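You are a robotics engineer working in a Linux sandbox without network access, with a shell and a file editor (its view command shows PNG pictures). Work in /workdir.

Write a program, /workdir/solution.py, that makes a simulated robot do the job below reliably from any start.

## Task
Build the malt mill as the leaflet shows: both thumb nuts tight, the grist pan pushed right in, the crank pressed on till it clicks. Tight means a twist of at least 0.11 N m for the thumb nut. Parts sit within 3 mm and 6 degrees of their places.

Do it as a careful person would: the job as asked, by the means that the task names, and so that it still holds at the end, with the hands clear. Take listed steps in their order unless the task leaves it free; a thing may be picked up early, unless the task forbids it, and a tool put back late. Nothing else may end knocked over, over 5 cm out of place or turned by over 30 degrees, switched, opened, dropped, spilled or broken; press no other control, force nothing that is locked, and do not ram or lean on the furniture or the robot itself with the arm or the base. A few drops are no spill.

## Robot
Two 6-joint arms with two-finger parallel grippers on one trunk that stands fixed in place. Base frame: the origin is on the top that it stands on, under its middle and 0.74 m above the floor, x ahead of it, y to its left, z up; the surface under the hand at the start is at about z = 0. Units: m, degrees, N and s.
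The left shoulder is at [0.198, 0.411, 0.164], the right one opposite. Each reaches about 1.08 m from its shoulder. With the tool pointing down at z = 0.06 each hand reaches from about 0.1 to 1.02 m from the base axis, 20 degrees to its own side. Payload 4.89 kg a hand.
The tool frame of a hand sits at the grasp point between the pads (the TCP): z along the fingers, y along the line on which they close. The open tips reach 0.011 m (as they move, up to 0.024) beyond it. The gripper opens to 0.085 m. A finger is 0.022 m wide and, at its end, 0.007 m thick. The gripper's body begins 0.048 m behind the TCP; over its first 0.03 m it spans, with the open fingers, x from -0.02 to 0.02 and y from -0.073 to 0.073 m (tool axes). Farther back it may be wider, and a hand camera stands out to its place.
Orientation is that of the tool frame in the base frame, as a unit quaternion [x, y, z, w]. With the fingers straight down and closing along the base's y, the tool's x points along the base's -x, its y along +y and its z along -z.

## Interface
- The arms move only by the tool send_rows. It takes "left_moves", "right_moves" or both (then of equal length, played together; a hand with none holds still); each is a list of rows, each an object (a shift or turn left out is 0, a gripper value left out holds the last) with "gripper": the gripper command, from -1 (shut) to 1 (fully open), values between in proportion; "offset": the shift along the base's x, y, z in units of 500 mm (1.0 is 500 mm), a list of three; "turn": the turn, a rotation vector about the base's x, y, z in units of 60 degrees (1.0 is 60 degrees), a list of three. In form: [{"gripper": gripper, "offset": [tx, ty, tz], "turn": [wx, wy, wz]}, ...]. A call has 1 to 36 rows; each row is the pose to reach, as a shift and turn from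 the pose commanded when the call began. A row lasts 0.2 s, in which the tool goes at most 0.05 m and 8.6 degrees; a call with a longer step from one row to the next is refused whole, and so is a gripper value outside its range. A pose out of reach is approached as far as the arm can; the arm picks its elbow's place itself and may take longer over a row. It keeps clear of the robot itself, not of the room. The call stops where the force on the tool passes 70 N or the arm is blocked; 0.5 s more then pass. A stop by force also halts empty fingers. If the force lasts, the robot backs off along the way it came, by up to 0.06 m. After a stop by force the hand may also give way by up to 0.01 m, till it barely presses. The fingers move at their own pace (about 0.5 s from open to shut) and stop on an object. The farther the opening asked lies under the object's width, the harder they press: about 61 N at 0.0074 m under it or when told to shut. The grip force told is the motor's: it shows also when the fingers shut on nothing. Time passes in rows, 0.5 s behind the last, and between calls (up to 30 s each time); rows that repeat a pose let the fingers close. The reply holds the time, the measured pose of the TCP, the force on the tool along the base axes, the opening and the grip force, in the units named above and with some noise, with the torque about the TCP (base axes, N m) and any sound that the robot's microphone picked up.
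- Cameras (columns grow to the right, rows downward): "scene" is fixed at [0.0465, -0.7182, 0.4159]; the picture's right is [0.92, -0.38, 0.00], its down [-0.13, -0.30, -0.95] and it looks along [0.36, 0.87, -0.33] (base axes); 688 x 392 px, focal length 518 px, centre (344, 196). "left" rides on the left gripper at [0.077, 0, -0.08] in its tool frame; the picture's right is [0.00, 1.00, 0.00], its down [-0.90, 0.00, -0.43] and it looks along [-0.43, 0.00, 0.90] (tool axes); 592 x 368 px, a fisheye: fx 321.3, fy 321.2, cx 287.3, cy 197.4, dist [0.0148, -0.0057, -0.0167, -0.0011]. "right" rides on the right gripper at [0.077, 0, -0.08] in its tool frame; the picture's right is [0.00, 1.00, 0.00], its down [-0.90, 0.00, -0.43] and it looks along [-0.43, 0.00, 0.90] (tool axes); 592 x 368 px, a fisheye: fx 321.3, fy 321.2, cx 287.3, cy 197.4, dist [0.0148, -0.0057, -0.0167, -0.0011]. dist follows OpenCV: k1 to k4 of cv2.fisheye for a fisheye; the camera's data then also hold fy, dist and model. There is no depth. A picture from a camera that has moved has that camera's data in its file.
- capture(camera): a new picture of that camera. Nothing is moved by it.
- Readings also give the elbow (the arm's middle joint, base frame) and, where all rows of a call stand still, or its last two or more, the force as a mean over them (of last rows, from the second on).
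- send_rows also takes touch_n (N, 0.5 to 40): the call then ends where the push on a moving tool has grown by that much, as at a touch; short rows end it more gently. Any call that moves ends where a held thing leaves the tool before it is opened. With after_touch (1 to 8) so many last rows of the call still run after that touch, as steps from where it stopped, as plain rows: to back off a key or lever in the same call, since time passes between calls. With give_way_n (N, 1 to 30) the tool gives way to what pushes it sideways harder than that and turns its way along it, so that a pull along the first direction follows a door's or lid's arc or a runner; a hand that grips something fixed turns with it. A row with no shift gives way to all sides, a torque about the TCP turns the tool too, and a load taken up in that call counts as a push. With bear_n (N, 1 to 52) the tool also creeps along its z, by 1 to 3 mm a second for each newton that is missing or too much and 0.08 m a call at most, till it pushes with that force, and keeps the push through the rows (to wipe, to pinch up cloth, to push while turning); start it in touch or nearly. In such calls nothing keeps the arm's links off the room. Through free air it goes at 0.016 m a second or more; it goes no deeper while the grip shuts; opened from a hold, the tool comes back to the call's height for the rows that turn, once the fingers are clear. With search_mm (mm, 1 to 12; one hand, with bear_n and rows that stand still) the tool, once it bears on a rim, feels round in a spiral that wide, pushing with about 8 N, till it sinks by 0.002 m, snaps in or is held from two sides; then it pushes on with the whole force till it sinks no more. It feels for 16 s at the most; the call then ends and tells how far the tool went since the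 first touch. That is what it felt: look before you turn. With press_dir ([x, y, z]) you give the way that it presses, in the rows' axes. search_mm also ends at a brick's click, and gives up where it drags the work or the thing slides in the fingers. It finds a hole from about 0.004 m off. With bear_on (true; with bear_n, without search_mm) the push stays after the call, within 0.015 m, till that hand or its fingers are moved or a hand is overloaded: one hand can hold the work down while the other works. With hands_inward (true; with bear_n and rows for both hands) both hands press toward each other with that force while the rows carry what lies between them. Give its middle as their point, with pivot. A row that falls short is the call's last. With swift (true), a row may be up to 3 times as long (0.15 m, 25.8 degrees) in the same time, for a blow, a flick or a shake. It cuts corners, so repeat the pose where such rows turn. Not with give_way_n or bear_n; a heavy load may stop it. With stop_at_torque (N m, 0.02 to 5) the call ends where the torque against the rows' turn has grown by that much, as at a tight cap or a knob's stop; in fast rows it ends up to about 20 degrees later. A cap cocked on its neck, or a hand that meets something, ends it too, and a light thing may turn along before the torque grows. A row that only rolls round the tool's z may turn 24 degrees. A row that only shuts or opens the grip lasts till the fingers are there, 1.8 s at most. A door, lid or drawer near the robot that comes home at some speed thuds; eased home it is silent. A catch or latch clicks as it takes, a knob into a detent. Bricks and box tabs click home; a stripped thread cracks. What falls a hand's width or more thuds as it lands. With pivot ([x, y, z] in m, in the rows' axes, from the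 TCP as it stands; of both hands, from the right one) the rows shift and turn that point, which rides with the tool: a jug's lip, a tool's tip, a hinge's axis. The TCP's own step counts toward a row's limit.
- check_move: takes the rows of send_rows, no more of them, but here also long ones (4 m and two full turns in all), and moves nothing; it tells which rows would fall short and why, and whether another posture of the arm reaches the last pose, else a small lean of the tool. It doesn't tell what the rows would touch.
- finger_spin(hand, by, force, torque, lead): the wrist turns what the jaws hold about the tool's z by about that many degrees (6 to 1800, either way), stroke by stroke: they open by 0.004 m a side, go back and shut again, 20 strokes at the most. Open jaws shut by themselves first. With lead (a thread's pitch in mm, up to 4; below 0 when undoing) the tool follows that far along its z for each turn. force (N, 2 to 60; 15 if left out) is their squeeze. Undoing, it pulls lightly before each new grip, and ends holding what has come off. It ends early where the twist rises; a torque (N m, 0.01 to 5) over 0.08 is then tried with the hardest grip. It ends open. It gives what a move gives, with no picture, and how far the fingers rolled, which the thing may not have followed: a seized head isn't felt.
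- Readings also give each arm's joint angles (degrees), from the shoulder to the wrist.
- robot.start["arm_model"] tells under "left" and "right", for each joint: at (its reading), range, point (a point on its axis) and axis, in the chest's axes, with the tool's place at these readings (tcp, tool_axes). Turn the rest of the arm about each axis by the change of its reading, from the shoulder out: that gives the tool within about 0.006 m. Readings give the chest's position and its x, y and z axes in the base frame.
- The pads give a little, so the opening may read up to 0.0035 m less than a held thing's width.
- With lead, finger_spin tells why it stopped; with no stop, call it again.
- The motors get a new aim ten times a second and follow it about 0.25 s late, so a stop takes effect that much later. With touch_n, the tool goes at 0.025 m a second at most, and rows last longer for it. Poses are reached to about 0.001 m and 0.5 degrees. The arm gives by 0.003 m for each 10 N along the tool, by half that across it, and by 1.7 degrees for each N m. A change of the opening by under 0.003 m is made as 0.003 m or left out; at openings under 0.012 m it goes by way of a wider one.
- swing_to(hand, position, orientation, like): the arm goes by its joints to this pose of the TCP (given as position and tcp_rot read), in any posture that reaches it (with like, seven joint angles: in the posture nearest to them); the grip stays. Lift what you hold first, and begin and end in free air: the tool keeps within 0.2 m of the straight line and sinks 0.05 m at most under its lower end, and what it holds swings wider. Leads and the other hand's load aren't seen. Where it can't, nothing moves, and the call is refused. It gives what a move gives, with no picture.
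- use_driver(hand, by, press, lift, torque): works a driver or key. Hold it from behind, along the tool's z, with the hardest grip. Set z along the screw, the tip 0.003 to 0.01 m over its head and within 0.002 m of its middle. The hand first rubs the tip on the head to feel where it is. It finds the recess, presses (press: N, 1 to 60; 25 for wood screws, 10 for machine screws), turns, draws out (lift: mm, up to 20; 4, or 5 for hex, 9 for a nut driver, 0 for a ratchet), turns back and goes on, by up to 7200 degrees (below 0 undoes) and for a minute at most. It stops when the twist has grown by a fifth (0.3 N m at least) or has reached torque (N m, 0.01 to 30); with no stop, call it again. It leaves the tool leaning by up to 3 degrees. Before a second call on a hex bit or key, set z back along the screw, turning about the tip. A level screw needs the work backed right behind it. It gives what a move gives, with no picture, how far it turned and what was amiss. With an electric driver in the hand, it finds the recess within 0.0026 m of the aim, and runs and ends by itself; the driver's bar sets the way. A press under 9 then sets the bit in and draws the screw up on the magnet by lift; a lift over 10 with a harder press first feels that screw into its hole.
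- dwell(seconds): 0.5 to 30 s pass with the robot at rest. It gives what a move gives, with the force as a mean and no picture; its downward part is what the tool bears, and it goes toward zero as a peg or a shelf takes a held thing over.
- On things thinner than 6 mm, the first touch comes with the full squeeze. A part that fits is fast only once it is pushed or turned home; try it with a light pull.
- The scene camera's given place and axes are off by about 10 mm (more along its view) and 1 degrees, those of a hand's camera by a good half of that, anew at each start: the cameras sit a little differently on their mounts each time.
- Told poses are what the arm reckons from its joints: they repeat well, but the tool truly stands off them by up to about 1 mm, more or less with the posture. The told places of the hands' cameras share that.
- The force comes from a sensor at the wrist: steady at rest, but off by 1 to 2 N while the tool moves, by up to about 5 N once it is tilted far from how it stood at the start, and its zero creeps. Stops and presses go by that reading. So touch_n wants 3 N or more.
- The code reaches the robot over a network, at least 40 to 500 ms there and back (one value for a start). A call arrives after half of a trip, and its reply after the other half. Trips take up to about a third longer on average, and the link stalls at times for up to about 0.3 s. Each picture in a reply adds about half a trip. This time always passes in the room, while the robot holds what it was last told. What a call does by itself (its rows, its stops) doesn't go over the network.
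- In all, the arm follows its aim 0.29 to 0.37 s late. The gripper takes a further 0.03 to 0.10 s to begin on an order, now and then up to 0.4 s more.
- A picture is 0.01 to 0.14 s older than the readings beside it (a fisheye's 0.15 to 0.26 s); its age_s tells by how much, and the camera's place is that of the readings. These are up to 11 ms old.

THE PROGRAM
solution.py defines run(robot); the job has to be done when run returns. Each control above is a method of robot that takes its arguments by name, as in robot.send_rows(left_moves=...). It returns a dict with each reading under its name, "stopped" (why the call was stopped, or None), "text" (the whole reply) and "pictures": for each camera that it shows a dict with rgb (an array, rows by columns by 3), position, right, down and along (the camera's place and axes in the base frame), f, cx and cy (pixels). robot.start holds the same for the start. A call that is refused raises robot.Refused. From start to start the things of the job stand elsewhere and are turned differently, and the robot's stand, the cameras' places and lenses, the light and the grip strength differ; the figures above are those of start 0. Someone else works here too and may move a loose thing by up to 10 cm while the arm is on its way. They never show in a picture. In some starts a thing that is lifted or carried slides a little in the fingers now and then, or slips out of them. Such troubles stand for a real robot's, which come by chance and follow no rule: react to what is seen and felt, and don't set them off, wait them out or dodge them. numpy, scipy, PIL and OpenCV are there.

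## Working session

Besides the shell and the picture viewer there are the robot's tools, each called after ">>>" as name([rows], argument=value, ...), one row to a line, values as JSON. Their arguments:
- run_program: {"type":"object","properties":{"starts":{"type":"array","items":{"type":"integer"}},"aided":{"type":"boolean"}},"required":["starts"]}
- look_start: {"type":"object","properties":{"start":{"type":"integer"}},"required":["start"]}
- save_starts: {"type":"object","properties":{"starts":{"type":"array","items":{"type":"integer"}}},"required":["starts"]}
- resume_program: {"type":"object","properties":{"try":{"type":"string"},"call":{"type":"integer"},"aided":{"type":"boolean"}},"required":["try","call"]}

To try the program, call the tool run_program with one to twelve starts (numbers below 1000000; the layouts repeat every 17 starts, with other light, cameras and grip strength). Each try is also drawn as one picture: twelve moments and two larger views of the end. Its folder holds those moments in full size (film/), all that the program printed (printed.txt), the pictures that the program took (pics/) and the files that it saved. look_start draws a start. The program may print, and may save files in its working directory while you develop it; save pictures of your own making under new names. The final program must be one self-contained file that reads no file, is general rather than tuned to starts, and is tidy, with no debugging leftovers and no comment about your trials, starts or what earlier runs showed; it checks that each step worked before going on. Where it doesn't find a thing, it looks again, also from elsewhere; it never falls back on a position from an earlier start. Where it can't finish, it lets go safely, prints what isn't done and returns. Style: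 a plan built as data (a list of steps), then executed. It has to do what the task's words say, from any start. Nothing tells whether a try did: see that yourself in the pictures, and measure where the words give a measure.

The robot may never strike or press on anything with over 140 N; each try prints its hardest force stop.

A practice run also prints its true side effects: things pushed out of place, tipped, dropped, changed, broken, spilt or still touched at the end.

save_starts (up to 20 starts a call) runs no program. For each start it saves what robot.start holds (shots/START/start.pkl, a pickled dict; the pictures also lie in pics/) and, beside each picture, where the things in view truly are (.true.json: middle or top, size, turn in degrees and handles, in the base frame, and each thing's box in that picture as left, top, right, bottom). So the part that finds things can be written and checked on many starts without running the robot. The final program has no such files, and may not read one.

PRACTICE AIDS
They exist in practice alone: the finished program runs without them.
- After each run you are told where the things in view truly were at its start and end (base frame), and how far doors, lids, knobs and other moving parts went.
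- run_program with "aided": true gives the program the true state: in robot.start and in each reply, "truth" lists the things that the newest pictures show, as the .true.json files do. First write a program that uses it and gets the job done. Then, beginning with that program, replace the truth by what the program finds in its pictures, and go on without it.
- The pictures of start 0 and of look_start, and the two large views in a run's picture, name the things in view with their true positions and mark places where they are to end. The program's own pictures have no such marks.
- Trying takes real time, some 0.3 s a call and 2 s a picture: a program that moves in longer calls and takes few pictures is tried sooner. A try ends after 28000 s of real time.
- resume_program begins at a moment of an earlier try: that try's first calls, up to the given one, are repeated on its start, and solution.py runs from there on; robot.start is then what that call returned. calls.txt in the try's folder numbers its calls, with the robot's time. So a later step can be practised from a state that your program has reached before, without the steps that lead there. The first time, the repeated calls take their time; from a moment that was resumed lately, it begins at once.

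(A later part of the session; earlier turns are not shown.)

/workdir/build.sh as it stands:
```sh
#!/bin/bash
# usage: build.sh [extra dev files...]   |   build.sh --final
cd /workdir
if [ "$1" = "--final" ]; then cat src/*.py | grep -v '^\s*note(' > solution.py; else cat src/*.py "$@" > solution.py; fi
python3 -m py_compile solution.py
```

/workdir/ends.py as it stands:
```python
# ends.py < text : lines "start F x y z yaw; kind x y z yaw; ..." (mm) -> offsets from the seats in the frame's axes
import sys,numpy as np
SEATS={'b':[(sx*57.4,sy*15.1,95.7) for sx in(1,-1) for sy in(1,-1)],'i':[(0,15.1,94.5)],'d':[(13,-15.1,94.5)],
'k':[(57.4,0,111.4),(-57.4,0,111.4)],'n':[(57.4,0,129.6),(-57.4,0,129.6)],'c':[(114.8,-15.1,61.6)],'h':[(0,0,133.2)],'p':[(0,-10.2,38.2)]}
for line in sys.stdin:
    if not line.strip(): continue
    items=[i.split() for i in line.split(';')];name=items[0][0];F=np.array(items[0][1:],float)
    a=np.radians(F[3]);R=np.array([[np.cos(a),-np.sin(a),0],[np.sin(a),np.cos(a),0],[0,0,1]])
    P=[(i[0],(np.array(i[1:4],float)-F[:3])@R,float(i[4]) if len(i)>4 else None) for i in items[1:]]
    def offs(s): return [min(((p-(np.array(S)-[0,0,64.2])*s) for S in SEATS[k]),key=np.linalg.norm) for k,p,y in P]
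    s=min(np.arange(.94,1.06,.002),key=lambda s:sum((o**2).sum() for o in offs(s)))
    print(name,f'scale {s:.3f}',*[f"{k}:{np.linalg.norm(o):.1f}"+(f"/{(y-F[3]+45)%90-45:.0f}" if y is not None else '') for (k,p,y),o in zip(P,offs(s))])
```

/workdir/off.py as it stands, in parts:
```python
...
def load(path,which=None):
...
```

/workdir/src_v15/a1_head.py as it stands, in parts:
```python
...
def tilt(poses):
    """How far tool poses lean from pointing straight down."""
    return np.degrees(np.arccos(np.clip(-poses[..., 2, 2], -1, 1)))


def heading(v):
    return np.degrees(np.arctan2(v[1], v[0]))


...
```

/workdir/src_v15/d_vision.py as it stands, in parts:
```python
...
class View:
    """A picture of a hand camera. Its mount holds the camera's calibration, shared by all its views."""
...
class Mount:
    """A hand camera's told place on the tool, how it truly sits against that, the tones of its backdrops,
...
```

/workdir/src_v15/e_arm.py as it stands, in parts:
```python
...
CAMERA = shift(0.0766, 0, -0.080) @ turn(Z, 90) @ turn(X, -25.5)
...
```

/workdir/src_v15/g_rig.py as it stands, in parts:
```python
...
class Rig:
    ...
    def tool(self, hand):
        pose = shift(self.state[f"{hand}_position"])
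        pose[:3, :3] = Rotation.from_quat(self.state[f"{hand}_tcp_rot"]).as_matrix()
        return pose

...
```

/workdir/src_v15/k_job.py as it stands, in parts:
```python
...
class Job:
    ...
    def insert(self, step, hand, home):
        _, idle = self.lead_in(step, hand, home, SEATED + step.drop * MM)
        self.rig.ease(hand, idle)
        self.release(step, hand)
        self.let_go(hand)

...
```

```bash
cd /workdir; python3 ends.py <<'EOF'
130 345 149 54 -99; b 351 94 84 -98; b 367 201 84 82; b 323 97 84 82; d 330 140 84 172; i 360 148 84 -8; k 337 95 99 83; h 346 149 120 -99; p 335 151 29 -99; n 337 95 117; c 315 43 52
131 412 -31 58 123; b 394 24 88 123; b 455 -69 88 123; d 418 -12 88 33; k 382 17 104 123; h 412 -31 126 -58; p 421 -25 33 123; n 442 -77 122; n 382 16 122; c 364 72 56
132 290 12 56 -50; b 264 67 88 -50; b 316 -43 88 -50; d 286 -7 88 -140; i 303 22 88 40; k 328 -33 104 -50; h 289 12 127 -50; p 283 4 29 -50; n 328 -33 123; c 354 -87 54
133 354 151 61 126; b 334 204 91 126; b 374 98 91 -54; d 359 169 91 36; i 342 143 91 -144; k 322 196 106 -54; k 386 107 106 124; h 355 151 128 126; p 362 157 36 126; n 386 107 124; n 322 196 124; c 302 249 59
134 351 34 58 -68; b 316 82 90 -68; b 359 -26 90 -68; d 342 17 89 -158; i 366 40 89 22; k 329 88 106 -70; k 373 -20 106 112; h 351 33 128 -68; p 342 30 32 -68; n 373 -20 125; n 330 88 125; c 381 -79 56
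135 338 -181 65 -176; b 398 -191 97 -176; b 396 -161 97 -176; d 326 -166 97 94; i 340 -196 97 -86; k 280 -185 113 -175; k 397 -176 113 -177; h 338 -180 136 4; p 337 -170 38 -176; n 280 -185 132; n 397 -176 132; c 221 -174 63
136 296 211 64 -15; b 347 182 95 165; b 355 211 95 -15; d 304 194 95 -105; i 300 226 95 75; k 351 196 111 165; h 296 211 133 -16; p 293 201 38 -15; n 351 196 130; c 403 167 62
EOF
sed -n 25,80p runs/050_start136/calls.txt | cut -c1-140 | tr '\n' ';'; ls runs/050_start136/pics | grep png | sed -n 14,40p | tr '\n' ' '
```

```text
130 scale 0.952 b:1.3/1 b:0.8/1 b:0.8/1 d:1.9/1 i:1.9/1 k:0.6/2 h:1.0/0 p:0.7/0 n:0.9 c:1.4
131 scale 0.976 b:0.8/0 b:1.2/0 d:0.8/0 k:1.1/0 h:0.7/-1 p:0.9/0 n:1.1 n:0.5 c:1.3
132 scale 1.024 b:0.3/0 b:0.3/0 d:1.7/0 i:1.5/0 k:0.4/0 h:1.1/0 p:1.7/0 n:0.2 c:1.2
133 scale 0.960 b:0.7/0 b:0.7/0 d:1.3/0 i:1.1/0 k:0.7/0 k:0.8/-2 h:1.3/0 p:0.3/0 n:0.7 n:0.6 c:1.2
134 scale 1.014 b:1.0/0 b:0.5/0 d:1.0/0 i:0.9/0 k:0.2/-2 k:0.2/0 h:1.0/0 p:0.7/0 n:0.7 n:1.1 c:1.1
135 scale 1.022 b:1.4/0 b:0.8/0 d:2.6/0 i:1.4/0 k:0.6/1 k:1.1/-1 h:1.1/0 p:0.8/0 n:0.6 n:1.0 c:1.3
136 scale 0.998 b:0.7/0 b:0.6/0 d:1.3/0 i:0.9/0 k:0.4/0 h:0.1/-1 p:0.4/0 n:0.8 c:0.7
25 87.1 s send_rows;26 92.0 s send_rows;27 92.3 s capture;28 96.7 s send_rows;29 97.0 s capture;30 101.8 s send_rows;31 102.0 s capture;32 106.4 s send_rows;33 106.7 s capture;34 111.6 s send_rows;35 111.9 s capture;36 116.3 s send_rows;37 116.5 s capture;38 119.5 s send_rows;39 119.7 s capture;40 126.6 s send_rows;41 130.1 s send_rows;42 136.8 s send_rows;43 137.1 s capture;44 142.3 s send_rows;45 145.6 s send_rows;46 145.9 s capture;47 149.5 s send_rows;48 149.8 s capture;49 154.1 s send_rows;50 154.4 s capture;51 157.4 s send_rows;52 157.6 s capture;53 162.0 s send_rows;54 162.3 s capture;55 165.9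 s send_rows;56 166.2 s capture;57 173.4 s send_rows;58 176.9 s send_rows;59 185.3 s send_rows;60 193.1 s send_rows;61 193.3 s capture;62 196.2 s send_rows;63 196.4 s capture;64 199.2 s send_rows;65 199.4 s capture;66 206.3 s send_rows;67 209.0 s send_rows;68 209.2 s capture;69 212.3 s send_rows;70 212.5 s capture;71 215.5 s send_rows;72 215.8 s capture;73 222.3 s send_rows;74 230.6 s send_rows;75 238.1 s send_rows;76 238.4 s capture;77 241.3 s send_rows;78 241.6 s capture;79 244.3 s send_rows;80 244.6 s capture;044_left.png 046_left.png 049_left.png 051_left.png 054_left.png 060_right.png 064_right.png 066_right.png 069_right.png 071_right.png 073_right.png 076_right.png 083_left.png 086_left.png 088_left.png 092_left.png 094_left.png 096_left.png 102_right.png 104_right.png 106_right.png 110_right.png 112_right.png 114_right.png 117_right.png 119_right.png 121_right.png 
```

View /workdir/runs/050_start136/film.png

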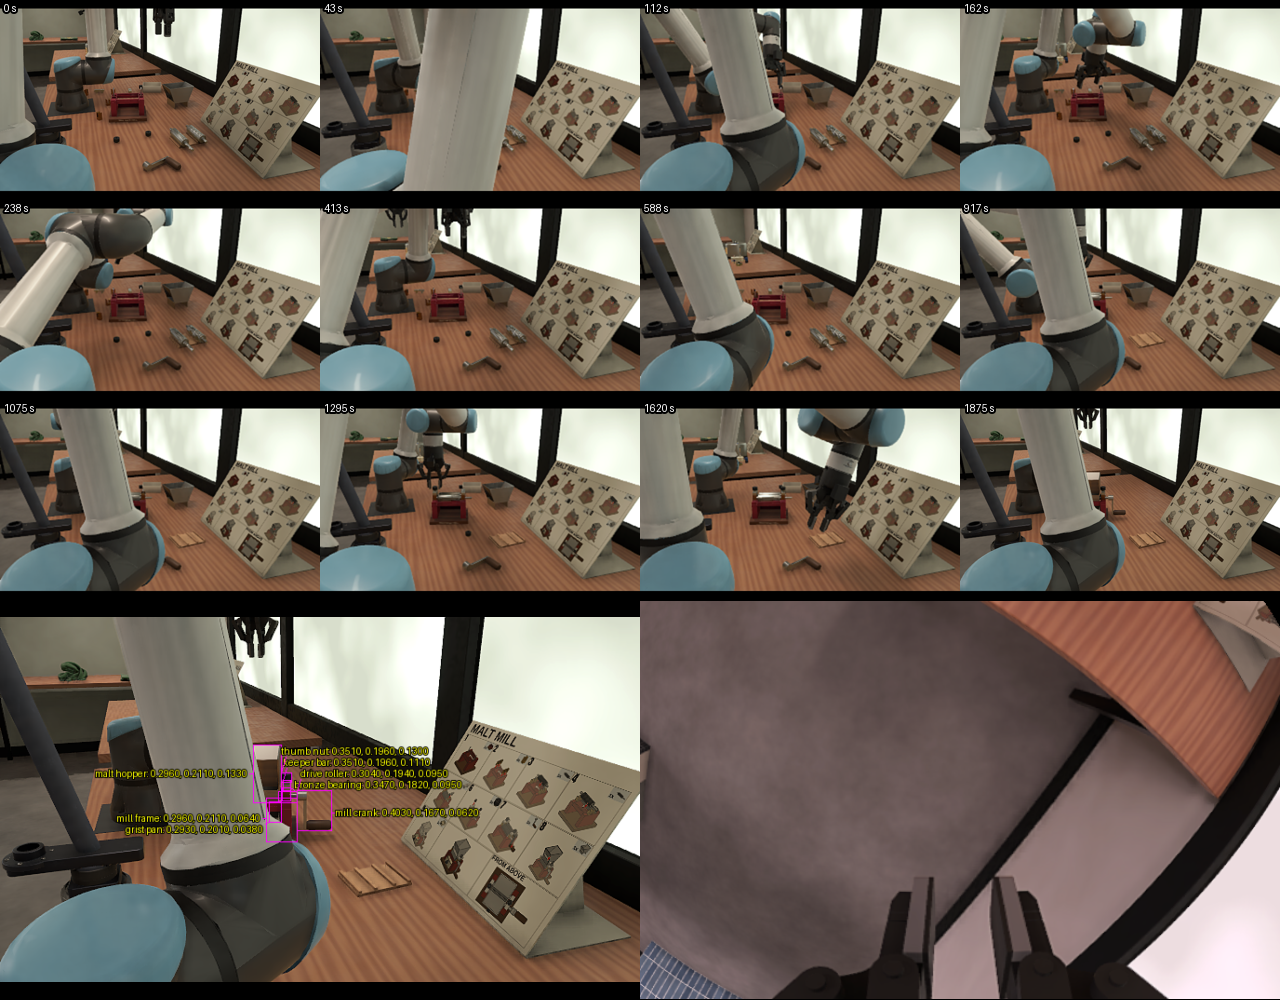

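```bash
cd /workdir && cat dev.sh && cat dev_run.py | head -60 && ./dev.sh ''
```

```text
#!/bin/bash
# dev.sh ['python lines, e.g. RESUME=("012_start4",5);UNTIL="crank"']
cd /workdir; echo "$1" > /tmp/dev_opts.py; ./build.sh dev_log.py dev_run.py /tmp/dev_opts.py
_run,_init,_persist=run,Job.__init__,Job.persist
RESUME=None;UNTIL=None
def _new(self,robot):
    global RESUME
    if robot.start['t']<1: RESUME=None
    if RESUME:
        D=pickle.load(open(f'/workdir/runs/{RESUME[0]}/log.pkl','rb'));st=dict(D['start']);st.update({k:v for k,v in robot.start.items() if k!='pictures'});robot.start=st
    _init(self,robot);_wrap(self);JOBS.append(self)
    if RESUME:
        c=D['check'][RESUME[1]];restore(self.bench,self.rig,c);self.skip=c['name'];self.pending=c['setback'];NCALL[0]=c['call'];self.rig.call('dwell',seconds=.5)
def _pers(self,name,attempt):
    if getattr(self,'skip',name)!=name: return True
    self.__dict__.pop('skip',None);p=self.__dict__.pop('pending',None)
    if name==UNTIL: return False
    if p:
        todo=[Lost(*p[1:]) if p[0]=='Lost' else Setback(p[1])]
        def again():
            if todo: raise todo.pop()
            return attempt()
        return _persist(self,name,again)
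    return _persist(self,name,attempt)
Job.__init__,Job.persist=_new,_pers
def run(robot):
    try: _run(robot)
    except Exception: print(traceback.format_exc()[-1500:])
    _save(robot)
```

```bash
cd /workdir && ./dev.sh 'UNTIL="front right bearing"'
```

```text
(no output)
```

>>> run_program(starts=[136,124], aided=true)

```text
start 136: the program ran to its end; ended at 708 s after 237 calls; force stops 0; side effects: none; picture: runs/051_start136/film.png
truly, at the start (base frame, m): mill frame middle [0.294, 0.238, 0.064], turned -12.0 degrees; bronze bearing middle [0.131, 0.58, 0.016], turned -20.0 degrees; bronze bearing middle [0.224, 0.389, 0.016], turned -75.0 degrees; bronze bearing middle [0.17, 0.231, 0.016], turned -157.0 degrees; bronze bearing middle [0.272, 0.551, 0.016], turned -73.0 degrees; drive roller middle [0.416, -0.058, 0.02], turned 5.0 degrees; idle roller middle [0.483, -0.039, 0.02], turned -175.0 degrees; keeper bar middle [0.201, 0.601, 0.01], turned 77.0 degrees; keeper bar middle [0.365, 0.549, 0.01], turned -6.0 degrees; malt hopper middle [0.548, 0.293, 0.051], turned -86.0 degrees; grist pan middle [0.487, 0.56, 0.02], turned -107.0 degrees; thumb nut middle [0.326, 0.03, 0.008], turned 127.0 degrees; thumb nut middle [0.209, 0.02, 0.008], turned 148.0 degrees; mill crank middle [0.309, -0.173, 0.011], turned 21.0 degrees; roller cradle middle [0.449, -0.042, 0.005], turned -85.0 degrees; leaflet middle [0.652, -0.106, 0.125], turned -93.0 degrees
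truly, at the end (base frame, m): mill frame middle [0.307, 0.218, 0.064], turned -9.0 degrees; bronze bearing middle [0.131, 0.58, 0.016], turned -20.0 degrees; bronze bearing middle [0.248, 0.212, 0.095], turned 171.0 degrees; bronze bearing middle [0.253, 0.242, 0.095], turned 170.0 degrees; bronze bearing middle [0.366, 0.223, 0.095], turned -10.0 degrees; drive roller middle [0.416, -0.058, 0.02], turned 5.0 degrees; idle roller middle [0.483, -0.039, 0.02], turned -175.0 degrees; keeper bar middle [0.201, 0.601, 0.01], turned 77.0 degrees; keeper bar middle [0.365, 0.549, 0.01], turned -6.0 degrees; malt hopper middle [0.548, 0.293, 0.051], turned -86.0 degrees; grist pan middle [0.487, 0.56, 0.02], turned -107.0 degrees; mill crank middle [0.309, -0.173, 0.011], turned 21.0 degrees
Not done: front right bearing, idle roller, drive roller, left keeper bar, right keeper bar, left thumb nut, right thumb nut, crank, hopper, grist pan into the frame's mouth, grist pan right in
real 467

start 124: the program ran to its end; ended at 776 s after 270 calls; force stops 0; side effects: none; picture: runs/051_start124/film.png
truly, at the start (base frame, m): mill frame middle [0.223, 0.113, 0.055], turned 13.0 degrees; bronze bearing middle [0.081, 0.047, 0.008], turned -28.0 degrees; bronze bearing middle [0.202, 0.247, 0.008], turned 165.0 degrees; bronze bearing middle [0.079, 0.216, 0.008], turned 121.0 degrees; bronze bearing middle [0.151, 0.371, 0.008], turned 145.0 degrees; drive roller middle [0.35, -0.088, 0.012], turned 35.0 degrees; idle roller middle [0.399, -0.039, 0.012], turned -145.0 degrees; keeper bar middle [0.485, 0.189, 0.002], turned -114.0 degrees; keeper bar middle [0.197, 0.38, 0.002], turned -5.0 degrees; malt hopper middle [0.422, 0.329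, 0.042], turned -81.0 degrees; grist pan middle [0.257, 0.54, 0.012], turned -98.0 degrees; thumb nut middle [0.209, -0.145, 0.0], turned -84.0 degrees; thumb nut middle [0.164, -0.141, 0.0], turned 56.0 degrees; mill crank middle [0.247, -0.27, 0.002], turned -28.0 degrees; leaflet middle [0.607, -0.157, 0.135], turned -83.0 degrees; roller cradle middle [0.371, -0.059, -0.003], turned -55.0 degrees
truly, at the end (base frame, m): mill frame middle [0.222, 0.112, 0.055], turned 11.0 degrees; bronze bearing middle [0.169, 0.086, 0.086], turned -168.0 degrees; bronze bearing middle [0.275, 0.139, 0.086], turned -169.0 degrees; bronze bearing middle [0.163, 0.116, 0.086], turned -169.0 degrees; drive roller middle [0.35, -0.088, 0.012], turned 35.0 degrees; idle roller middle [0.399, -0.039, 0.012], turned -145.0 degrees; keeper bar middle [0.485, 0.189, 0.002], turned -114.0 degrees; keeper bar middle [0.197, 0.38, 0.002], turned -5.0 degrees; malt hopper middle [0.422, 0.329, 0.042], turned -81.0 degrees; grist pan middle [0.257, 0.54, 0.012], turned -98.0 degrees; thumb nut middle [0.209, -0.145, 0.0], turned -84.0 degrees; thumb nut middle [0.164, -0.141, 0.0], turned 56.0 degrees; mill crank middle [0.247, -0.27, 0.002], turned -28.0 degrees
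front left bearing: it doesn't go in
Not done: front right bearing, idle roller, drive roller, left keeper bar, right keeper bar, left thumb nut, right thumb nut, crank, hopper, grist pan into the frame's mouth, grist pan right in
real 571
```

```bash
cd /workdir && grep -n "transfer\|seen\|held\|SETB" runs/051_start136/trace.txt | head -8 | cut -c1-200; python3 - <<'EOF'
import sys; sys.path.insert(0,'/workdir')
from off import *
run='/workdir/runs/050_start136'
caps=[l.split()[0] for l in open(run+'/calls.txt') if 'capture' in l]
files=sorted(glob.glob(run+'/pics/*.json'),key=lambda f:int(f.split('/')[-1].split('_')[0]))
files=[f for f in files if not f.split('/')[-1].startswith('000')]
print(len(caps),len(files));T=[]
for c,f in zip(caps,files):
    if 46<=int(c)<=100:
        p=json.load(open(f));im=cv2.imread(f[:-4]+'png');p['rgb']=im;v=View(p,Mount(CAMERA.copy()))
        print(c,f.split('/')[-1],(v.tool[:3,3]*1e3).round(),'tilt',tilt(v.tool).round(),'y',v.tool[:3,1].round(2))
        im=(255*(im/255)**.7).astype(np.uint8);cv2.putText(im,c,(4,20),0,.7,(0,255,255),2);T.append(cv2.resize(im,None,fx=.66,fy=.66,interpolation=cv2.INTER_AREA))
T+=[0*T[0]]*(-len(T)%4)
cv2.imwrite('/workdir/v/s136.png',np.vstack([np.hstack(T[i:i+4]) for i in range(0,len(T),4)]))
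EOF
sed -n 81,104p runs/050_start136/calls.txt | tr '\n' ';'; grep -n "def follow" -A48 src/g_rig.py; grep -n "def send" -A32 src/g_rig.py
```

```text
294:   # transfer frame left None 0.549 tilt 0.0 0.0 
299:   # seen [-0.3,-0.02,0.0,0.0,0.0,-0.28] 0.53 0.9980000257492065
303:   # held [-0.19,0.18,0.49,0.07,0.02,-0.22] 0.492 gap 12.3 12.456
330:   # transfer frame left None 0.549 tilt 0.0 0.0 
335:   # seen [0.0,0.5,0.0,0.0,0.0,-0.19] 0.543 0.9990000128746033
339:   # held [-0.27,0.44,0.36,0.26,0.11,-0.05] 0.412 gap 12.3 12.456
373:   # transfer bearing right rear left bearing 1.177 tilt 0.0 0.0 
378:   # seen [-0.22,0.36,0.0,0.0,0.0,-0.42] 0.4 0.9959999918937683
187 187
46 064_right.json [274. 248. 151.] tilt 28.0 y [-0.37  0.87 -0.33]
48 066_right.json [294. 274. 136.] tilt 20.0 y [-1. -0. -0.]
50 069_right.json [388. 228. 256.] tilt 20.0 y [-0. -1. -0.]
52 071_right.json [287. 256. 152.] tilt 28.0 y [ 0.57 -0.76  0.32]
54 073_right.json [296. 226. 148.] tilt 20.0 y [-0.86 -0.5   0.  ]
56 076_right.json [249. 228. 143.] tilt 20.0 y [ 0. -1. -0.]
61 083_left.json [ 292. -483.  209.] tilt 28.0 y [-0.12  0.94 -0.32]
63 086_left.json [ 478. -393.  209.] tilt 28.0 y [-0.57  0.75 -0.32]
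65 088_left.json [ 341. -307.  221.] tilt 20.0 y [-0.5   0.87 -0.  ]
68 092_left.json [ 146. -200.  221.] tilt 20.0 y [-0.  1.  0.]
70 094_left.json [327. -80. 222.] tilt 20.0 y [0. 1. 0.]
72 096_left.json [ 539. -137.  221.] tilt 20.0 y [-0.49  0.87  0.01]
76 102_right.json [291. 481. 216.] tilt 28.0 y [0.12 0.94 0.33]
78 104_right.json [477. 391. 216.] tilt 28.0 y [0.57 0.75 0.32]
80 106_right.json [339. 308. 228.] tilt 20.0 y [0.5  0.87 0.  ]
83 110_right.json [145. 200. 229.] tilt 20.0 y [ 0.01  1.   -0.  ]
85 112_right.json [326.  80. 228.] tilt 20.0 y [-0.  1. -0.]
87 114_right.json [540. 138. 229.] tilt 20.0 y [0.5  0.87 0.  ]
89 117_right.json [531. 294. 228.] tilt 0.0 y [ 0.  1. -0.]
91 119_right.json [457. 495. 167.] tilt 28.0 y [0.87 0.37 0.33]
93 121_right.json [ 311. -170.  153.] tilt 0.0 y [ 0.86 -0.5   0.  ]
95 123_right.json [415. -47. 184.] tilt 0.0 y [ 1. -0. -0.]
97 126_right.json [483. -33. 173.] tilt 0.0 y [ 1. -0. -0.]
100 129_right.json [361. 501. 140.] tilt 20.0 y [0.   0.94 0.34]
81 247.9 s send_rows;82 251.9 s send_rows;83 252.2 s capture;84 255.2 s send_rows;85 255.4 s capture;86 258.4 s send_rows;87 258.6 s capture;88 279.7 s send_rows;89 280.0 s capture;90 283.9 s send_rows;91 284.1 s capture;92 290.1 s send_rows;93 290.4 s capture;94 293.6 s send_rows;95 293.9 s capture;96 296.2 s send_rows;97 296.5 s capture;98 300.0 s send_rows;99 304.5 s send_rows;100 304.8 s capture;101 308.8 s send_rows;102 311.7 s send_rows;103 312.0 s capture;104 314.4 s send_rows;292:    def follow(self, hand, poses, gap=None, **options):
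293-        """Moves through free air; where anything stops the hand, it goes a few steps back, and that is a setback.
294-
295-        The arm ignores steps of under a millimetre and lags behind long ones, so the last row is made short."""
296-        poses = list(poses)
297-        before = poses[-2] if len(poses) > 1 else self.tool(hand)
298-        last = apart(before, poses[-1])[0]
299-        if last > 5 * MM:
300-            poses.insert(-1, nudge(poses[-1], between(poses[-1], before) * 2.8 * MM / last))
301-        while poses:
302-            here = self.tool(hand)
303-            count = 1
304-            while count < min(len(poses), 36) and apart(here, poses[count])[1] < 160:
305-                count += 1
306-            batch, poses = poses[:count], poses[count:]
307-            reply = self.send(hand, batch, gap, **options)
308-            distance, angle = apart(self.tool(hand), batch[-1])
309-            lag = 1 if "out of reach" in reply["text"] else 5
310-            if reply["stopped"] or distance > 2.5 * MM * lag or angle > 1.2 * lag:
311-                passed = np.linalg.norm((np.array(batch) - self.tool(hand)) * [0.2, 0.2, 0.2, 1], axis=(1, 2)).argmin()
312-                back = [here, *batch][passed::-1]
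313-                self.send(hand, [*straight(self.tool(hand), back[0], 0.02, 5), *back[1:5]])
314-                raise Stuck(f"the {hand} arm " + ("met something" if reply["stopped"] else "fell short"))
315-
316-    def line(self, hand, pose, gap=None, step=0.012, **options):
317-        self.follow(hand, straight(self.tool(hand), pose, step, 5), gap, **options)
318-
319-    def feel(self, hand, pose, force):
320-        """Goes slowly toward a pose, till the push has grown by the force; tells whether it met something."""
321-        distance = apart(self.tool(hand), pose)[0]
322-        return bool(self.send(hand, straight(self.tool(hand), pose, max(2.5 * MM, distance / 35)), touch_n=force)["stopped"])
323-
324-    def press(self, hand, direction, force, **options):
325-        return self.send(hand, [self.tool(hand)] * 4, bear_n=force, press_dir=list(direction), **options)
326-
327-    def ease(self, hand, idle):
328-        """Gives way till the force on the tool is about the idle one again."""
329-        for _ in range(6):
330-            push = self.force(hand) - idle
331-            if np.linalg.norm(push) < 4:
332-                return
333-            self.send(hand, [shift(unit(push) * max(1.2 * MM, 0.17 * MM * np.linalg.norm(push))) @ self.tool(hand)])
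334-
335-    def travel(self, hand, goal, gap=None, **options):
336-        """Goes to a posture, round whatever stands in the way."""
337-        start, load = self.joints(hand), self.held[hand]
338-        way = self.route(hand, start, goal, self.gap(hand) if gap is None else gap, load)
339-        if way is None:
340-            raise NoWay(f"no free way for the {hand} arm")
283:    def send(self, hand, poses, gap=None, **options):
284-        twists = [between(self.tool(hand), pose) for pose in poses]
285-        rows = [{"offset": (twist[:3] / 0.5).tolist(), "turn": (np.degrees(twist[3:]) / 60).tolist(), **gripper_row(gap)}
286-                for twist in twists]
287-        return self.call("send_rows", **{f"{hand}_moves": rows}, **options)
288-
289-    def grip(self, hand, gap):
290-        self.call("send_rows", **{f"{hand}_moves": [gripper_row(gap)]})
291-
292-    def follow(self, hand, poses, gap=None, **options):
293-        """Moves through free air; where anything stops the hand, it goes a few steps back, and that is a setback.
294-
295-        The arm ignores steps of under a millimetre and lags behind long ones, so the last row is made short."""
296-        poses = list(poses)
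297-        before = poses[-2] if len(poses) > 1 else self.tool(hand)
298-        last = apart(before, poses[-1])[0]
299-        if last > 5 * MM:
300-            poses.insert(-1, nudge(poses[-1], between(poses[-1], before) * 2.8 * MM / last))
301-        while poses:
302-            here = self.tool(hand)
303-            count = 1
304-            while count < min(len(poses), 36) and apart(here, poses[count])[1] < 160:
305-                count += 1
306-            batch, poses = poses[:count], poses[count:]
307-            reply = self.send(hand, batch, gap, **options)
308-            distance, angle = apart(self.tool(hand), batch[-1])
309-            lag = 1 if "out of reach" in reply["text"] else 5
310-            if reply["stopped"] or distance > 2.5 * MM * lag or angle > 1.2 * lag:
311-                passed = np.linalg.norm((np.array(batch) - self.tool(hand)) * [0.2, 0.2, 0.2, 1], axis=(1, 2)).argmin()
312-                back = [here, *batch][passed::-1]
313-                self.send(hand, [*straight(self.tool(hand), back[0], 0.02, 5), *back[1:5]])
314-                raise Stuck(f"the {hand} arm " + ("met something" if reply["stopped"] else "fell short"))
315-
```

View /workdir/v/s136.png

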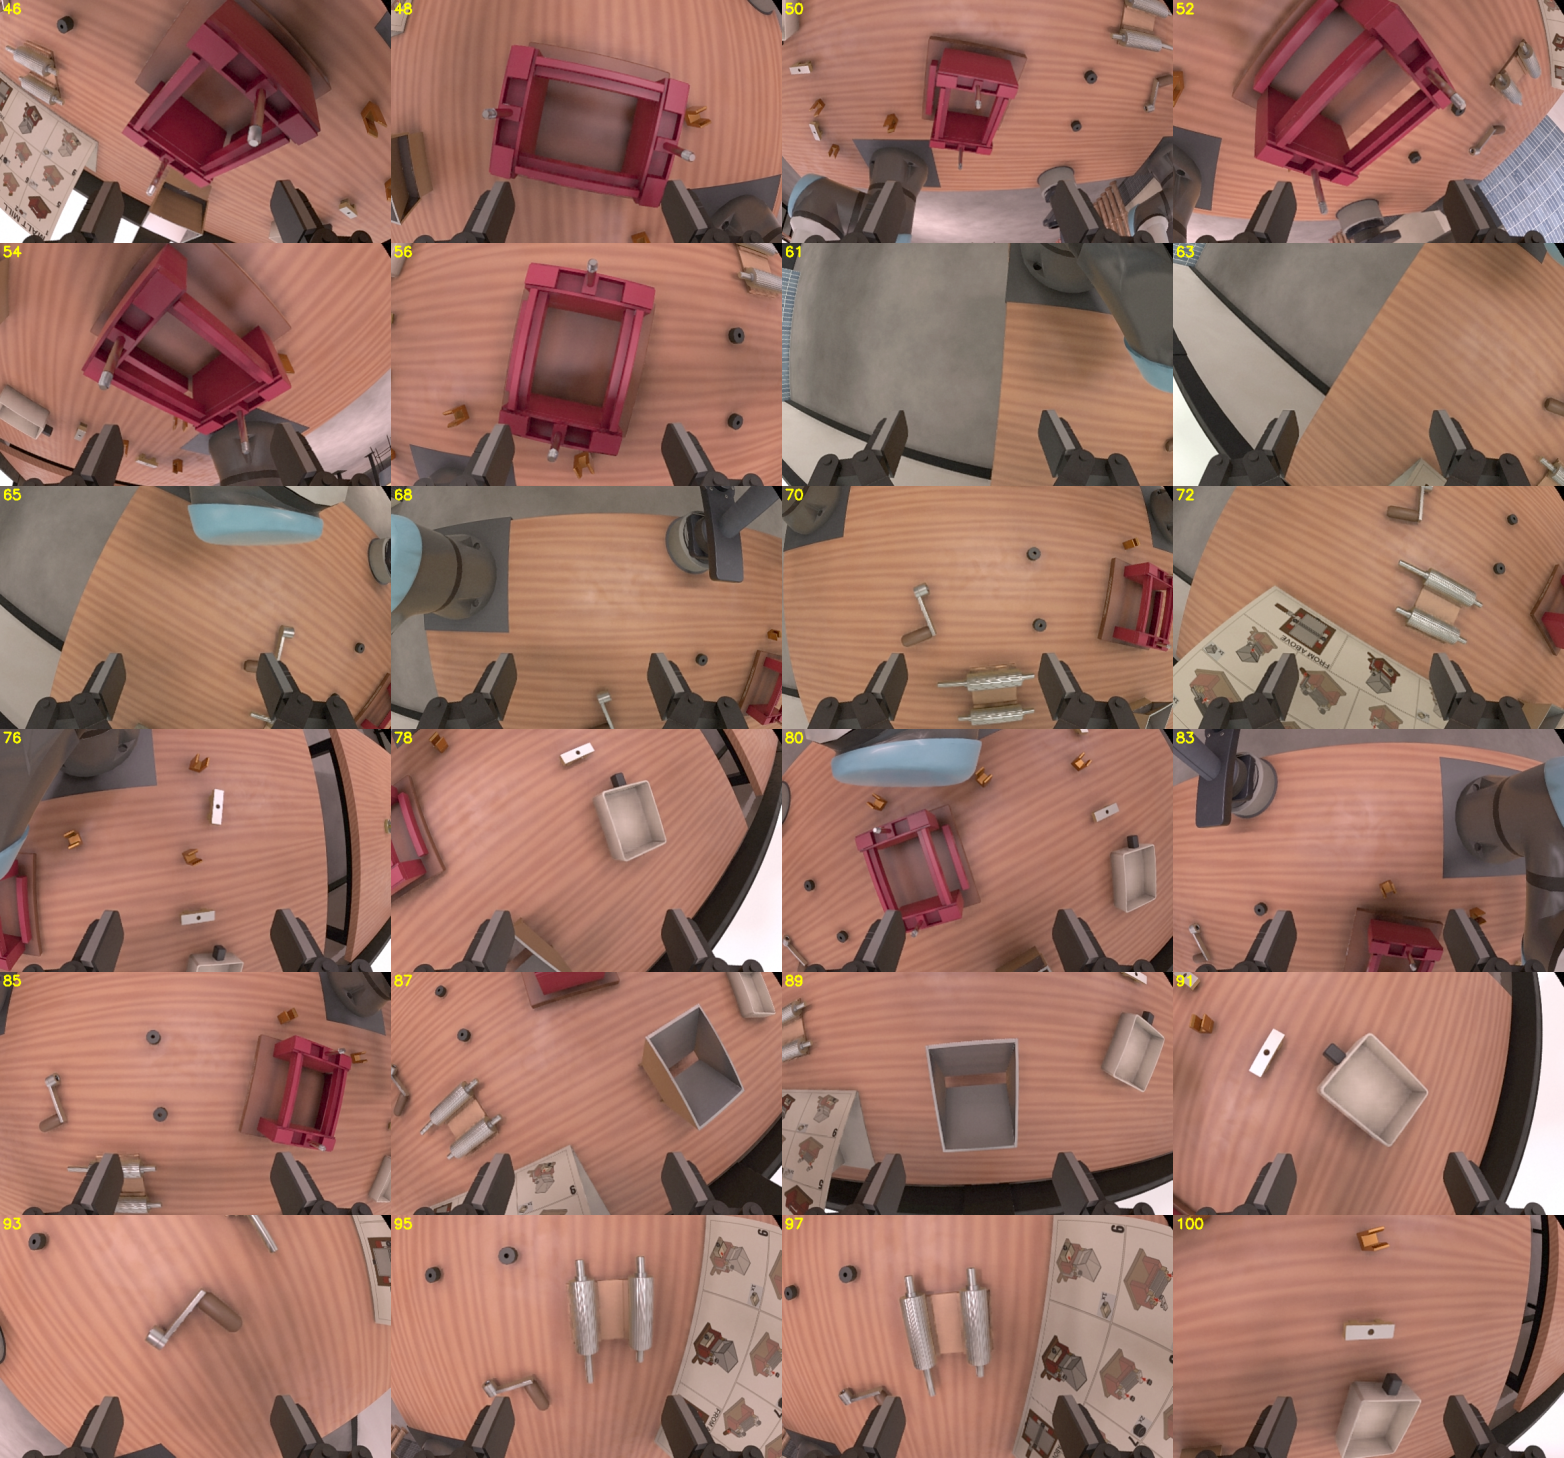

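```bash
cd /workdir && sed -n 294,345p runs/051_start136/trace.txt | grep -v " capture " | cut -c1-215; python3 - <<'EOF'
import sys; sys.path.insert(0,'/workdir')
from off import *
run='/workdir/runs/050_start136'
calls=[l.split() for l in open(run+'/calls.txt')]
files=sorted(glob.glob(run+'/pics/*.json'),key=lambda f:int(f.split('/')[-1].split('_')[0]))
files=iter([f for f in files if not f.split('/')[-1].startswith('000')]);t=0
for c in calls:
    if not c[0].isdigit(): continue
    f=next(files) if c[3]=='capture' else None
    if 120<=int(c[0])<=185:
        if f:
            p=json.load(open(f));p['rgb']=cv2.imread(f[:-4]+'png');v=View(p,Mount(CAMERA.copy()))
            print(c[0],f.split('/')[-1][:-5],(v.tool[:3,3]*1e3).round(),'tilt',tilt(v.tool).round(),'yaw',heading(v.tool[:3,1]).round())
        else: print(f'{c[0]}:{float(c[1])-t:.1f}s',end=' ')
    t=float(c[1])
EOF
grep -n "SKIM" src/*.py; grep -n "def frame_move" -A62 src/j_planning.py
```

```text
   # transfer frame left None 0.549 tilt 0.0 0.0 
119 t369.3  {'right_moves': 24} [387.4, -655.1, 367.0] F[0.2, -0.1, -0.4] gap85.1 g0.1
120 t375.9  {'left_moves': 28} [317.8, 233.5, 188.2] F[-0.5, -1.7, 0.6] gap28.7 g0.1
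121 t377.6  {'left_moves': 4} [285.7, 203.4, 147.1] F[-0.6, -0.6, 0.1] gap28.7 g0.0
   # seen [-0.3,-0.02,0.0,0.0,0.0,-0.28] 0.53 0.9980000257492065
123 t381.3  {'left_moves': 10, 'touch_n': 7} [285.6, 202.9, 96.1] F[-0.7, -1.6, -0.6] gap28.7 g0.1
124 t382.6  {'left_moves': 1} [285.6, 202.9, 96.3] F[-2.0, -0.6, -0.5] gap12.3 g84.7
   # held [-0.19,0.18,0.49,0.07,0.02,-0.22] 0.492 gap 12.3 12.456
126 t384.3  {'left_moves': 1} [285.5, 202.9, 96.3] F[0.3, -1.9, -8.6] gap12.3 g84.5
127 t386.4  {'left_moves': 6, 'touch_n': 40} [302.4, 200.6, 96.3] F[-28.8, -13.3, 0.8] gap12.9 g84.7
128 t388.9  {'left_moves': 1} [302.0, 200.3, 95.8] F[-0.6, -1.0, 0.7] gap28.3 g0.2
129 t391.0  {'left_moves': 6} [310.7, 202.7, 149.4] F[-0.5, -0.3, -1.0] gap28.3 g0.1
130 t394.0  {'left_moves': 9} [256.7, 236.0, 342.9] F[-0.2, -0.5, -1.6] gap28.3 g0.2
132 t398.6  {'left_moves': 15} [387.6, 654.9, 366.8] F[-0.2, -1.0, -0.3] gap28.0 g0.1
133 t403.9  {'right_moves': 22} [546.2, -29.4, 369.3] F[0.3, -0.5, -0.5] gap85.1 g0.2
134 t406.8  {'right_moves': 10} [353.3, 210.0, 343.7] F[0.4, -0.4, 0.0] gap85.1 g0.0
136 t410.5  {'right_moves': 11} [353.6, 262.5, 342.8] F[0.0, -0.8, -0.5] gap85.1 g0.0
   # candidate frame 0 0 [307.0, 236.0, 63.0] 0.375 0.9980000257492065
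   # candidate frame 0 0 [307.0, 236.0, 63.0] 0.376 0.9980000257492065
   # candidate frame 0 0 [307.0, 236.0, 63.0] 0.354 0.9980000257492065
   # candidate frame 0 0 [577.0, 300.0, 63.0] 0.116 0.5509999990463257
   # candidate frame 0 0 [576.0, 299.0, 63.0] 0.11 0.48100000619888306
   # candidate frame 0 0 [582.0, 307.0, 63.0] 0.125 0.9509999752044678
   # candidate frame 0 0 [307.0, 236.0, 63.0] 0.355 0.9980000257492065
   # candidate frame 0 0 [307.0, 236.0, 63.0] 0.355 0.9980000257492065
   # candidate frame 0 0 [307.0, 236.0, 63.0] 0.355 0.9980000257492065
   # candidate frame 0 0 [307.0, 236.0, 63.0] 0.353 0.9980000257492065
   # candidate frame 0 0 [307.0, 236.0, 63.0] 0.354 0.9980000257492065
   # candidate frame 0 0 [307.0, 236.0, 63.0] 0.355 0.9980000257492065
   # frame [0.24,-0.05,2.67,0.0,0.0,-0.06] 0.496
   # == making room round the frame cp2 call 137 real 259
   # transfer frame left None 0.549 tilt 0.0 0.0 
138 t431.6  {'right_moves': 22} [606.9, -367.6, 395.4] F[0.1, -0.1, 0.1] gap85.1 g0.1
139 t435.9  {'right_moves': 17} [387.6, -654.4, 367.1] F[0.2, -0.4, -0.4] gap85.1 g0.1
140 t439.8  {'left_moves': 15} [313.1, 271.9, 147.1] F[-0.5, -0.1, 0.3] gap28.0 g0.0
   # seen [0.0,0.5,0.0,0.0,0.0,-0.19] 0.543 0.9990000128746033
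142 t443.6  {'left_moves': 10, 'touch_n': 7} [313.4, 272.3, 96.1] F[-0.2, -0.5, -0.3] gap28.0 g0.0
143 t444.9  {'left_moves': 1} [313.3, 272.3, 96.3] F[-1.7, -2.2, -0.2] gap12.3 g84.7
   # held [-0.27,0.44,0.36,0.26,0.11,-0.05] 0.412 gap 12.3 12.456
145 t446.6  {'left_moves': 1} [313.3, 272.3, 96.3] F[1.8, 0.2, -6.7] gap12.3 g84.7
146 t448.7  {'left_moves': 6, 'touch_n': 40} [312.3, 253.8, 98.4] F[-4.7, 25.2, -3.4] gap12.3 g84.8
147 t450.9  {'left_moves': 1} [312.3, 253.4, 96.8] F[0.5, -1.2, 0.6] gap28.0 g0.1
148 t452.9  {'left_moves': 6} [312.6, 246.8, 149.9] F[-1.2, -1.0, -0.7] gap28.3 g0.0
149 t455.9  {'left_moves': 9} [254.2, 219.0, 342.8] F[-0.2, -0.7, -0.4] gap28.3 g0.0
120:3.2s 121:1.3s 122 154_left [288. 202.  90.] tilt 0.0 yaw 78.0
123:1.4s 124:1.6s 125:1.1s 126:1.7s 127:2.1s 128:3.0s 129 161_left [245. 236. 336.] tilt 0.0 yaw 90.0
130:4.5s 131:5.8s 132:2.7s 133 166_right [339. 210. 342.] tilt 0.0 yaw -120.0
134:3.6s 135 168_right [339. 262. 342.] tilt 0.0 yaw -60.0
136:20.2s 137:5.9s 138:3.4s 139 173_right [285. 201. 147.] tilt 0.0 yaw 78.0
140:3.4s 141:1.3s 142 176_right [285. 201.  96.] tilt 0.0 yaw 78.0
143:1.4s 144:2.1s 145:1.5s 146:1.2s 147:2.1s 148:3.7s 149:2.7s 150 185_right [244. 231. 342.] tilt 0.0 yaw 90.0
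151:5.0s 152 187_right [322. 185. 343.] tilt 0.0 yaw -150.0
153:4.3s 154 189_right [340. 256. 343.] tilt 0.0 yaw -60.0
155:19.2s 156 192_right [305. 265. 146.] tilt 0.0 yaw -104.0
157:3.4s 158:1.5s 159 195_right [304. 266.  96.] tilt 0.0 yaw -105.0
160:1.3s 161:2.1s 162:2.3s 163:2.1s 164:2.9s 165 201_right [340. 184. 343.] tilt 0.0 yaw -120.0
166:4.3s 167 203_right [269. 166. 342.] tilt 0.0 yaw 150.0
168:4.3s 169 206_right [250. 236. 343.] tilt 0.0 yaw 60.0
170:13.9s 171 208_right [172. 231. 140.] tilt 0.0 yaw 90.0
172:4.9s 173 210_right [168. 233. 140.] tilt 0.0 yaw -150.0
174:2.5s 175 212_right [169. 230. 141.] tilt 0.0 yaw -157.0
176:3.4s 177 214_right [169. 230.  88.] tilt 0.0 yaw -157.0
178:3.1s 179:1.3s 180 218_right [169. 230.  39.] tilt 0.0 yaw -157.0
181:2.4s 182:4.2s 183 221_right [244. 239. 186.] tilt 1.0 yaw 165.0
184:3.3s 185 223_right [244. 240. 137.] tilt 0.0 yaw 165.0
src/j_planning.py:7:LIFT, SKIM = 0.03, 0.003
src/j_planning.py:377:                take, put = (self.taking(frame, poses, SKIM, blockers) for poses in (sources, targets))
src/k_job.py:247:            rig.send(hand, [shift(0, 0, SKIM) @ rig.tool(hand)])
368:    def frame_move(self):
369-        """The next transfer that brings the frame to where every step has room; None if it stands well."""
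370-        frame, best = self.bench.frame, None
371-        least = self.strain(frame)
372-        sources = alike(frame)
373-        for count, (pose, blockers) in enumerate(self.slides() if least > EASY_STEP else ()):
374-            strain = self.strain(frame.at(pose), least - 0.5)
375-            if strain < least - 0.5:
376-                targets = alike(frame.at(pose))
377-                take, put = (self.taking(frame, poses, SKIM, blockers) for poses in (sources, targets))
378-                transfers = [self.cheapest(frame, [sources[k]], take[..., [k]], [targets[k]], put[..., [k]]) for k in (0, 1)]
379-                transfer = min(filter(None, transfers), key=lambda option: option.cost, default=None)
380-                if transfer and blockers:
381-                    transfer = self.set_aside(blockers[0], away_from=[frame.middle, pose[:3, 3]])
382-                if transfer:
383-                    best, least = transfer, strain
384-            if least <= EASY_STEP or count > (40 if least < 2 * EASY_STEP else 500):
385-                break
386-        return best
```

```bash
cd /workdir && for d in runs/04[0-8]* runs/051*; do [ -f $d/trace.txt ] && grep -B1 "'touch_n': 40" $d/trace.txt | grep -v '^--' | sed -E "s/.*moves': ([0-9]+)[^]]*\[([^]]*)\] F(\[[^]]*\]) gap([0-9.]+) g([0-9.]+)(.*)/n\1 \2 F\3 \4 \6/" | cut -c1-75 | paste - - | sed "s/^/${d:5:3}_${d:14} /"; done; cat > /tmp/probe.py <<'EOF'
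def run(robot):
    print(robot.start["stopped"])
    print({k: v for k, v in robot.start.items() if "force" in k or "torque" in k or "position" in k or "gap" in k or "sound" in k})
EOF
cp /tmp/probe.py solution.py
```

```text
040_57 n1 239.0, -37.5, 88.6 F[-1.2, -1.1, -3.2] 12.5 	n4 242.9, -47.4, 88.5 F[0.1, -1.2, -7.0] 12.5 
040_60 n1 227.1, -160.8, 96.2 F[0.4, -0.6, -7.7] 12.7 	n4 227.5, -151.5, 96.5 F[0.2, 1.1, -7.4] 12.7 
044_61 n1 221.3, 142.3, 92.6 F[1.8, -4.8, 0.0] 12.7 	n4 210.3, 146.1, 92.7 F[-5.0, 1.0, -2.0] 12.7 
044_63 n1 378.2, -31.1, 90.1 F[1.5, -2.8, -5.3] 12.3 	n5 355.6, -31.1, 90.3 F[8.7, 0.0, -8.9] 12.3 
044_63 n1 354.8, -31.1, 90.4 F[-1.3, -1.4, -7.4] 12.0 	n4 357.7, -40.7, 90.5 F[1.5, -1.8, -8.5] 12.3 
044_65 n1 318.1, 149.1, 93.1 F[1.6, -1.8, -9.0] 11.9 	n6 325.1, 131.7, 92.7 F[-0.5, -0.9, -12.3] 11.9 
044_66 n1 312.7, 29.0, 91.0 F[-3.3, 1.2, -7.1] 12.9 	n4 315.1, 18.7, 90.9 F[-1.9, 0.1, -9.0] 12.9 
045_68 n1 286.1, 202.5, 96.3 F[0.4, -2.0, -10.3] 12.3 	n6 308.4, 202.5, 96.4 F[-9.1, -1.4, -4.5] 12.9 
045_71 n1 212.2, -4.2, 96.4 F[1.5, -2.3, -5.2] 13.2 	n10 235.4, -45.4, 95.9 F[0.1, 1.4, -10.4] 13.2 
045_74 n1 238.1, -36.5, 88.8 F[-3.3, 0.8, -4.3] 12.4 	n3 242.7, -46.8, 88.7 F[-1.6, -2.0, -2.3] 12.4 
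045_75 n1 128.5, -140.9, 86.8 F[0.8, -0.6, -9.7] 12.0 	n21 227.5, -115.8, 86.5 F[-4.4, 1.2, -10.4] 12.0 
045_82 n1 318.0, 149.4, 92.6 F[1.2, -1.3, -8.3] 12.0 	n6 325.1, 132.4, 93.4 F[1.0, 0.0, -6.6] 12.0 
046_72 n1 318.6, 2.4, 87.8 F[0.5, 0.9, -7.2] 12.9 	n4 318.3, 11.6, 88.4 F[-0.5, 1.8, -5.3] 12.9 
046_77 n1 226.4, -159.2, 95.9 F[-3.8, 5.2, 0.6] 12.7 	n4 227.6, -150.5, 95.5 F[2.5, 1.4, -8.6] 12.7 
046_88 n1 212.9, -4.0, 96.5 F[0.7, -1.4, -9.8] 13.3 	n10 234.2, -42.5, 93.4 F[-1.0, 6.7, -15.7] 13.3 
046_88 n1 161.6, -64.7, 95.2 F[1.4, -2.9, -11.5] 13.3 	n5 182.3, -64.8, 95.2 F[-11.1, -1.3, -8.2] 13.3 
046_88 n1 181.8, -64.1, 94.9 F[0.6, -1.9, -9.7] 13.3 	n4 187.3, -74.4, 94.3 F[2.7, -3.6, -13.1] 13.3 
046_92 n1 128.8, -141.1, 87.7 F[-0.6, 0.6, -8.0] 12.0 	n24 226.5, -81.4, 88.4 F[-1.0, 0.8, -7.1] 12.0 
047_78 n1 221.7, 142.2, 93.3 F[1.4, -0.6, -8.7] 12.9 	n4 211.8, 145.5, 93.2 F[-1.9, -1.3, -14.9] 12.9 
047_80 n1 378.6, -31.2, 90.9 F[1.4, -2.8, -7.6] 12.0 	n3 379.1, -40.7, 91.0 F[-1.5, 0.7, -4.4] 12.7 
047_80 n1 379.9, -41.9, 89.9 F[0.7, -0.7, -7.6] 12.5 	n3 382.0, -50.2, 89.8 F[2.4, -3.2, -13.2] 12.7 
047_83 n1 312.5, 28.5, 91.1 F[0.7, -1.3, -9.2] 12.9 	n4 314.6, 19.5, 91.2 F[-0.4, -1.2, -8.4] 12.9 
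047_92 n1 127.1, -141.2, 88.0 F[-0.4, 0.9, -7.4] 12.0 	n21 228.1, -116.3, 89.2 F[-0.4, 1.1, -4.9] 12.0 
048_85 n1 285.6, 204.4, 96.9 F[0.2, -0.1, -7.0] 12.3 	n6 311.7, 203.2, 97.2 F[-0.4, 0.5, -6.5] 12.3 
048_89 n1 318.0, 1.5, 87.5 F[1.6, 2.4, -11.0] 12.7 	n4 319.9, 12.4, 87.7 F[0.0, 1.5, -8.1] 12.7 
048_91 n1 238.5, -37.7, 89.2 F[-3.7, 3.1, -2.9] 12.3 	n3 243.2, -48.4, 88.9 F[0.6, -1.9, -7.8] 12.3 
048_94 n1 226.7, -159.9, 95.7 F[-0.5, -0.5, -8.1] 12.8 	n4 227.3, -150.9, 96.3 F[1.1, 1.1, -7.3] 12.8 
051_136 n1 285.5, 202.9, 96.3 F[0.3, -1.9, -8.6] 12.3 	n6 302.4, 200.6, 96.3 F[-28.8, -13.3, 0.8] 12.9 
051_136 n1 313.3, 272.3, 96.3 F[1.8, 0.2, -6.7] 12.3 	n6 312.3, 253.8, 98.4 F[-4.7, 25.2, -3.4] 12.3 
```

>>> resume_program(try="050_start136", call=124, aided=true)

```text
start 136: the program ran to its end; ended at 368 s after 0 calls; force stops 1, the hardest at 70 N; side effects: mm frame is still touched; picture: runs/052_start136/film.png
truly, at the start (base frame, m): mill frame middle [0.294, 0.238, 0.064], turned -12.0 degrees; bronze bearing middle [0.131, 0.58, 0.016], turned -20.0 degrees; bronze bearing middle [0.224, 0.389, 0.016], turned -75.0 degrees; bronze bearing middle [0.17, 0.231, 0.016], turned -157.0 degrees; bronze bearing middle [0.272, 0.551, 0.016], turned -73.0 degrees; drive roller middle [0.416, -0.058, 0.02], turned 5.0 degrees; idle roller middle [0.483, -0.039, 0.02], turned -175.0 degrees; keeper bar middle [0.201, 0.601, 0.01], turned 77.0 degrees; keeper bar middle [0.365, 0.549, 0.01], turned -6.0 degrees; malt hopper middle [0.548, 0.293, 0.051], turned -86.0 degrees; grist pan middle [0.487, 0.56, 0.02], turned -107.0 degrees; thumb nut middle [0.326, 0.03, 0.008], turned 127.0 degrees; thumb nut middle [0.209, 0.02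, 0.008], turned 148.0 degrees; mill crank middle [0.309, -0.173, 0.011], turned 21.0 degrees; roller cradle middle [0.449, -0.042, 0.005], turned -85.0 degrees; leaflet middle [0.652, -0.106, 0.125], turned -93.0 degrees
truly, at the end (base frame, m): mill frame middle [0.295, 0.237, 0.064], turned -11.0 degrees; bronze bearing middle [0.131, 0.58, 0.016], turned -20.0 degrees; bronze bearing middle [0.224, 0.389, 0.016], turned -75.0 degrees; bronze bearing middle [0.272, 0.551, 0.016], turned -73.0 degrees; drive roller middle [0.416, -0.058, 0.02], turned 5.0 degrees; idle roller middle [0.483, -0.039, 0.02], turned -175.0 degrees; keeper bar middle [0.201, 0.601, 0.01], turned 77.0 degrees; keeper bar middle [0.365, 0.549, 0.01], turned -6.0 degrees; malt hopper middle [0.548, 0.293, 0.051], turned -86.0 degrees; grist pan middle [0.487, 0.56, 0.02], turned -107.0 degrees; mill crank middle [0.309, -0.173, 0.011], turned 21.0 degrees; roller cradle middle [0.449, -0.042, 0.005], turned -85.0 degrees
stopped in row 4 (left hand): the force on the tool passed its limit at 70 N (the readings are from after the stop); the commanded pose is now the measured one
{'left_position': [0.2876, 0.2008, 0.0965], 'left_contact_force': [0.6, -3.1, 1.0], 'left_ft_torque': [0.58, 0.97, -0.28], 'left_finger_gap': 0.0123, 'left_gripper_force': 84.7, 'right_position': [0.3879, -0.6546, 0.3671], 'right_contact_force': [-0.1, 0.1, 0.0], 'right_ft_torque': [-0.01, -0.01, -0.02], 'right_finger_gap': 0.0851, 'right_gripper_force': 0.1, 'chest position': [-0.0001, -0.0, 0.164]}
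```

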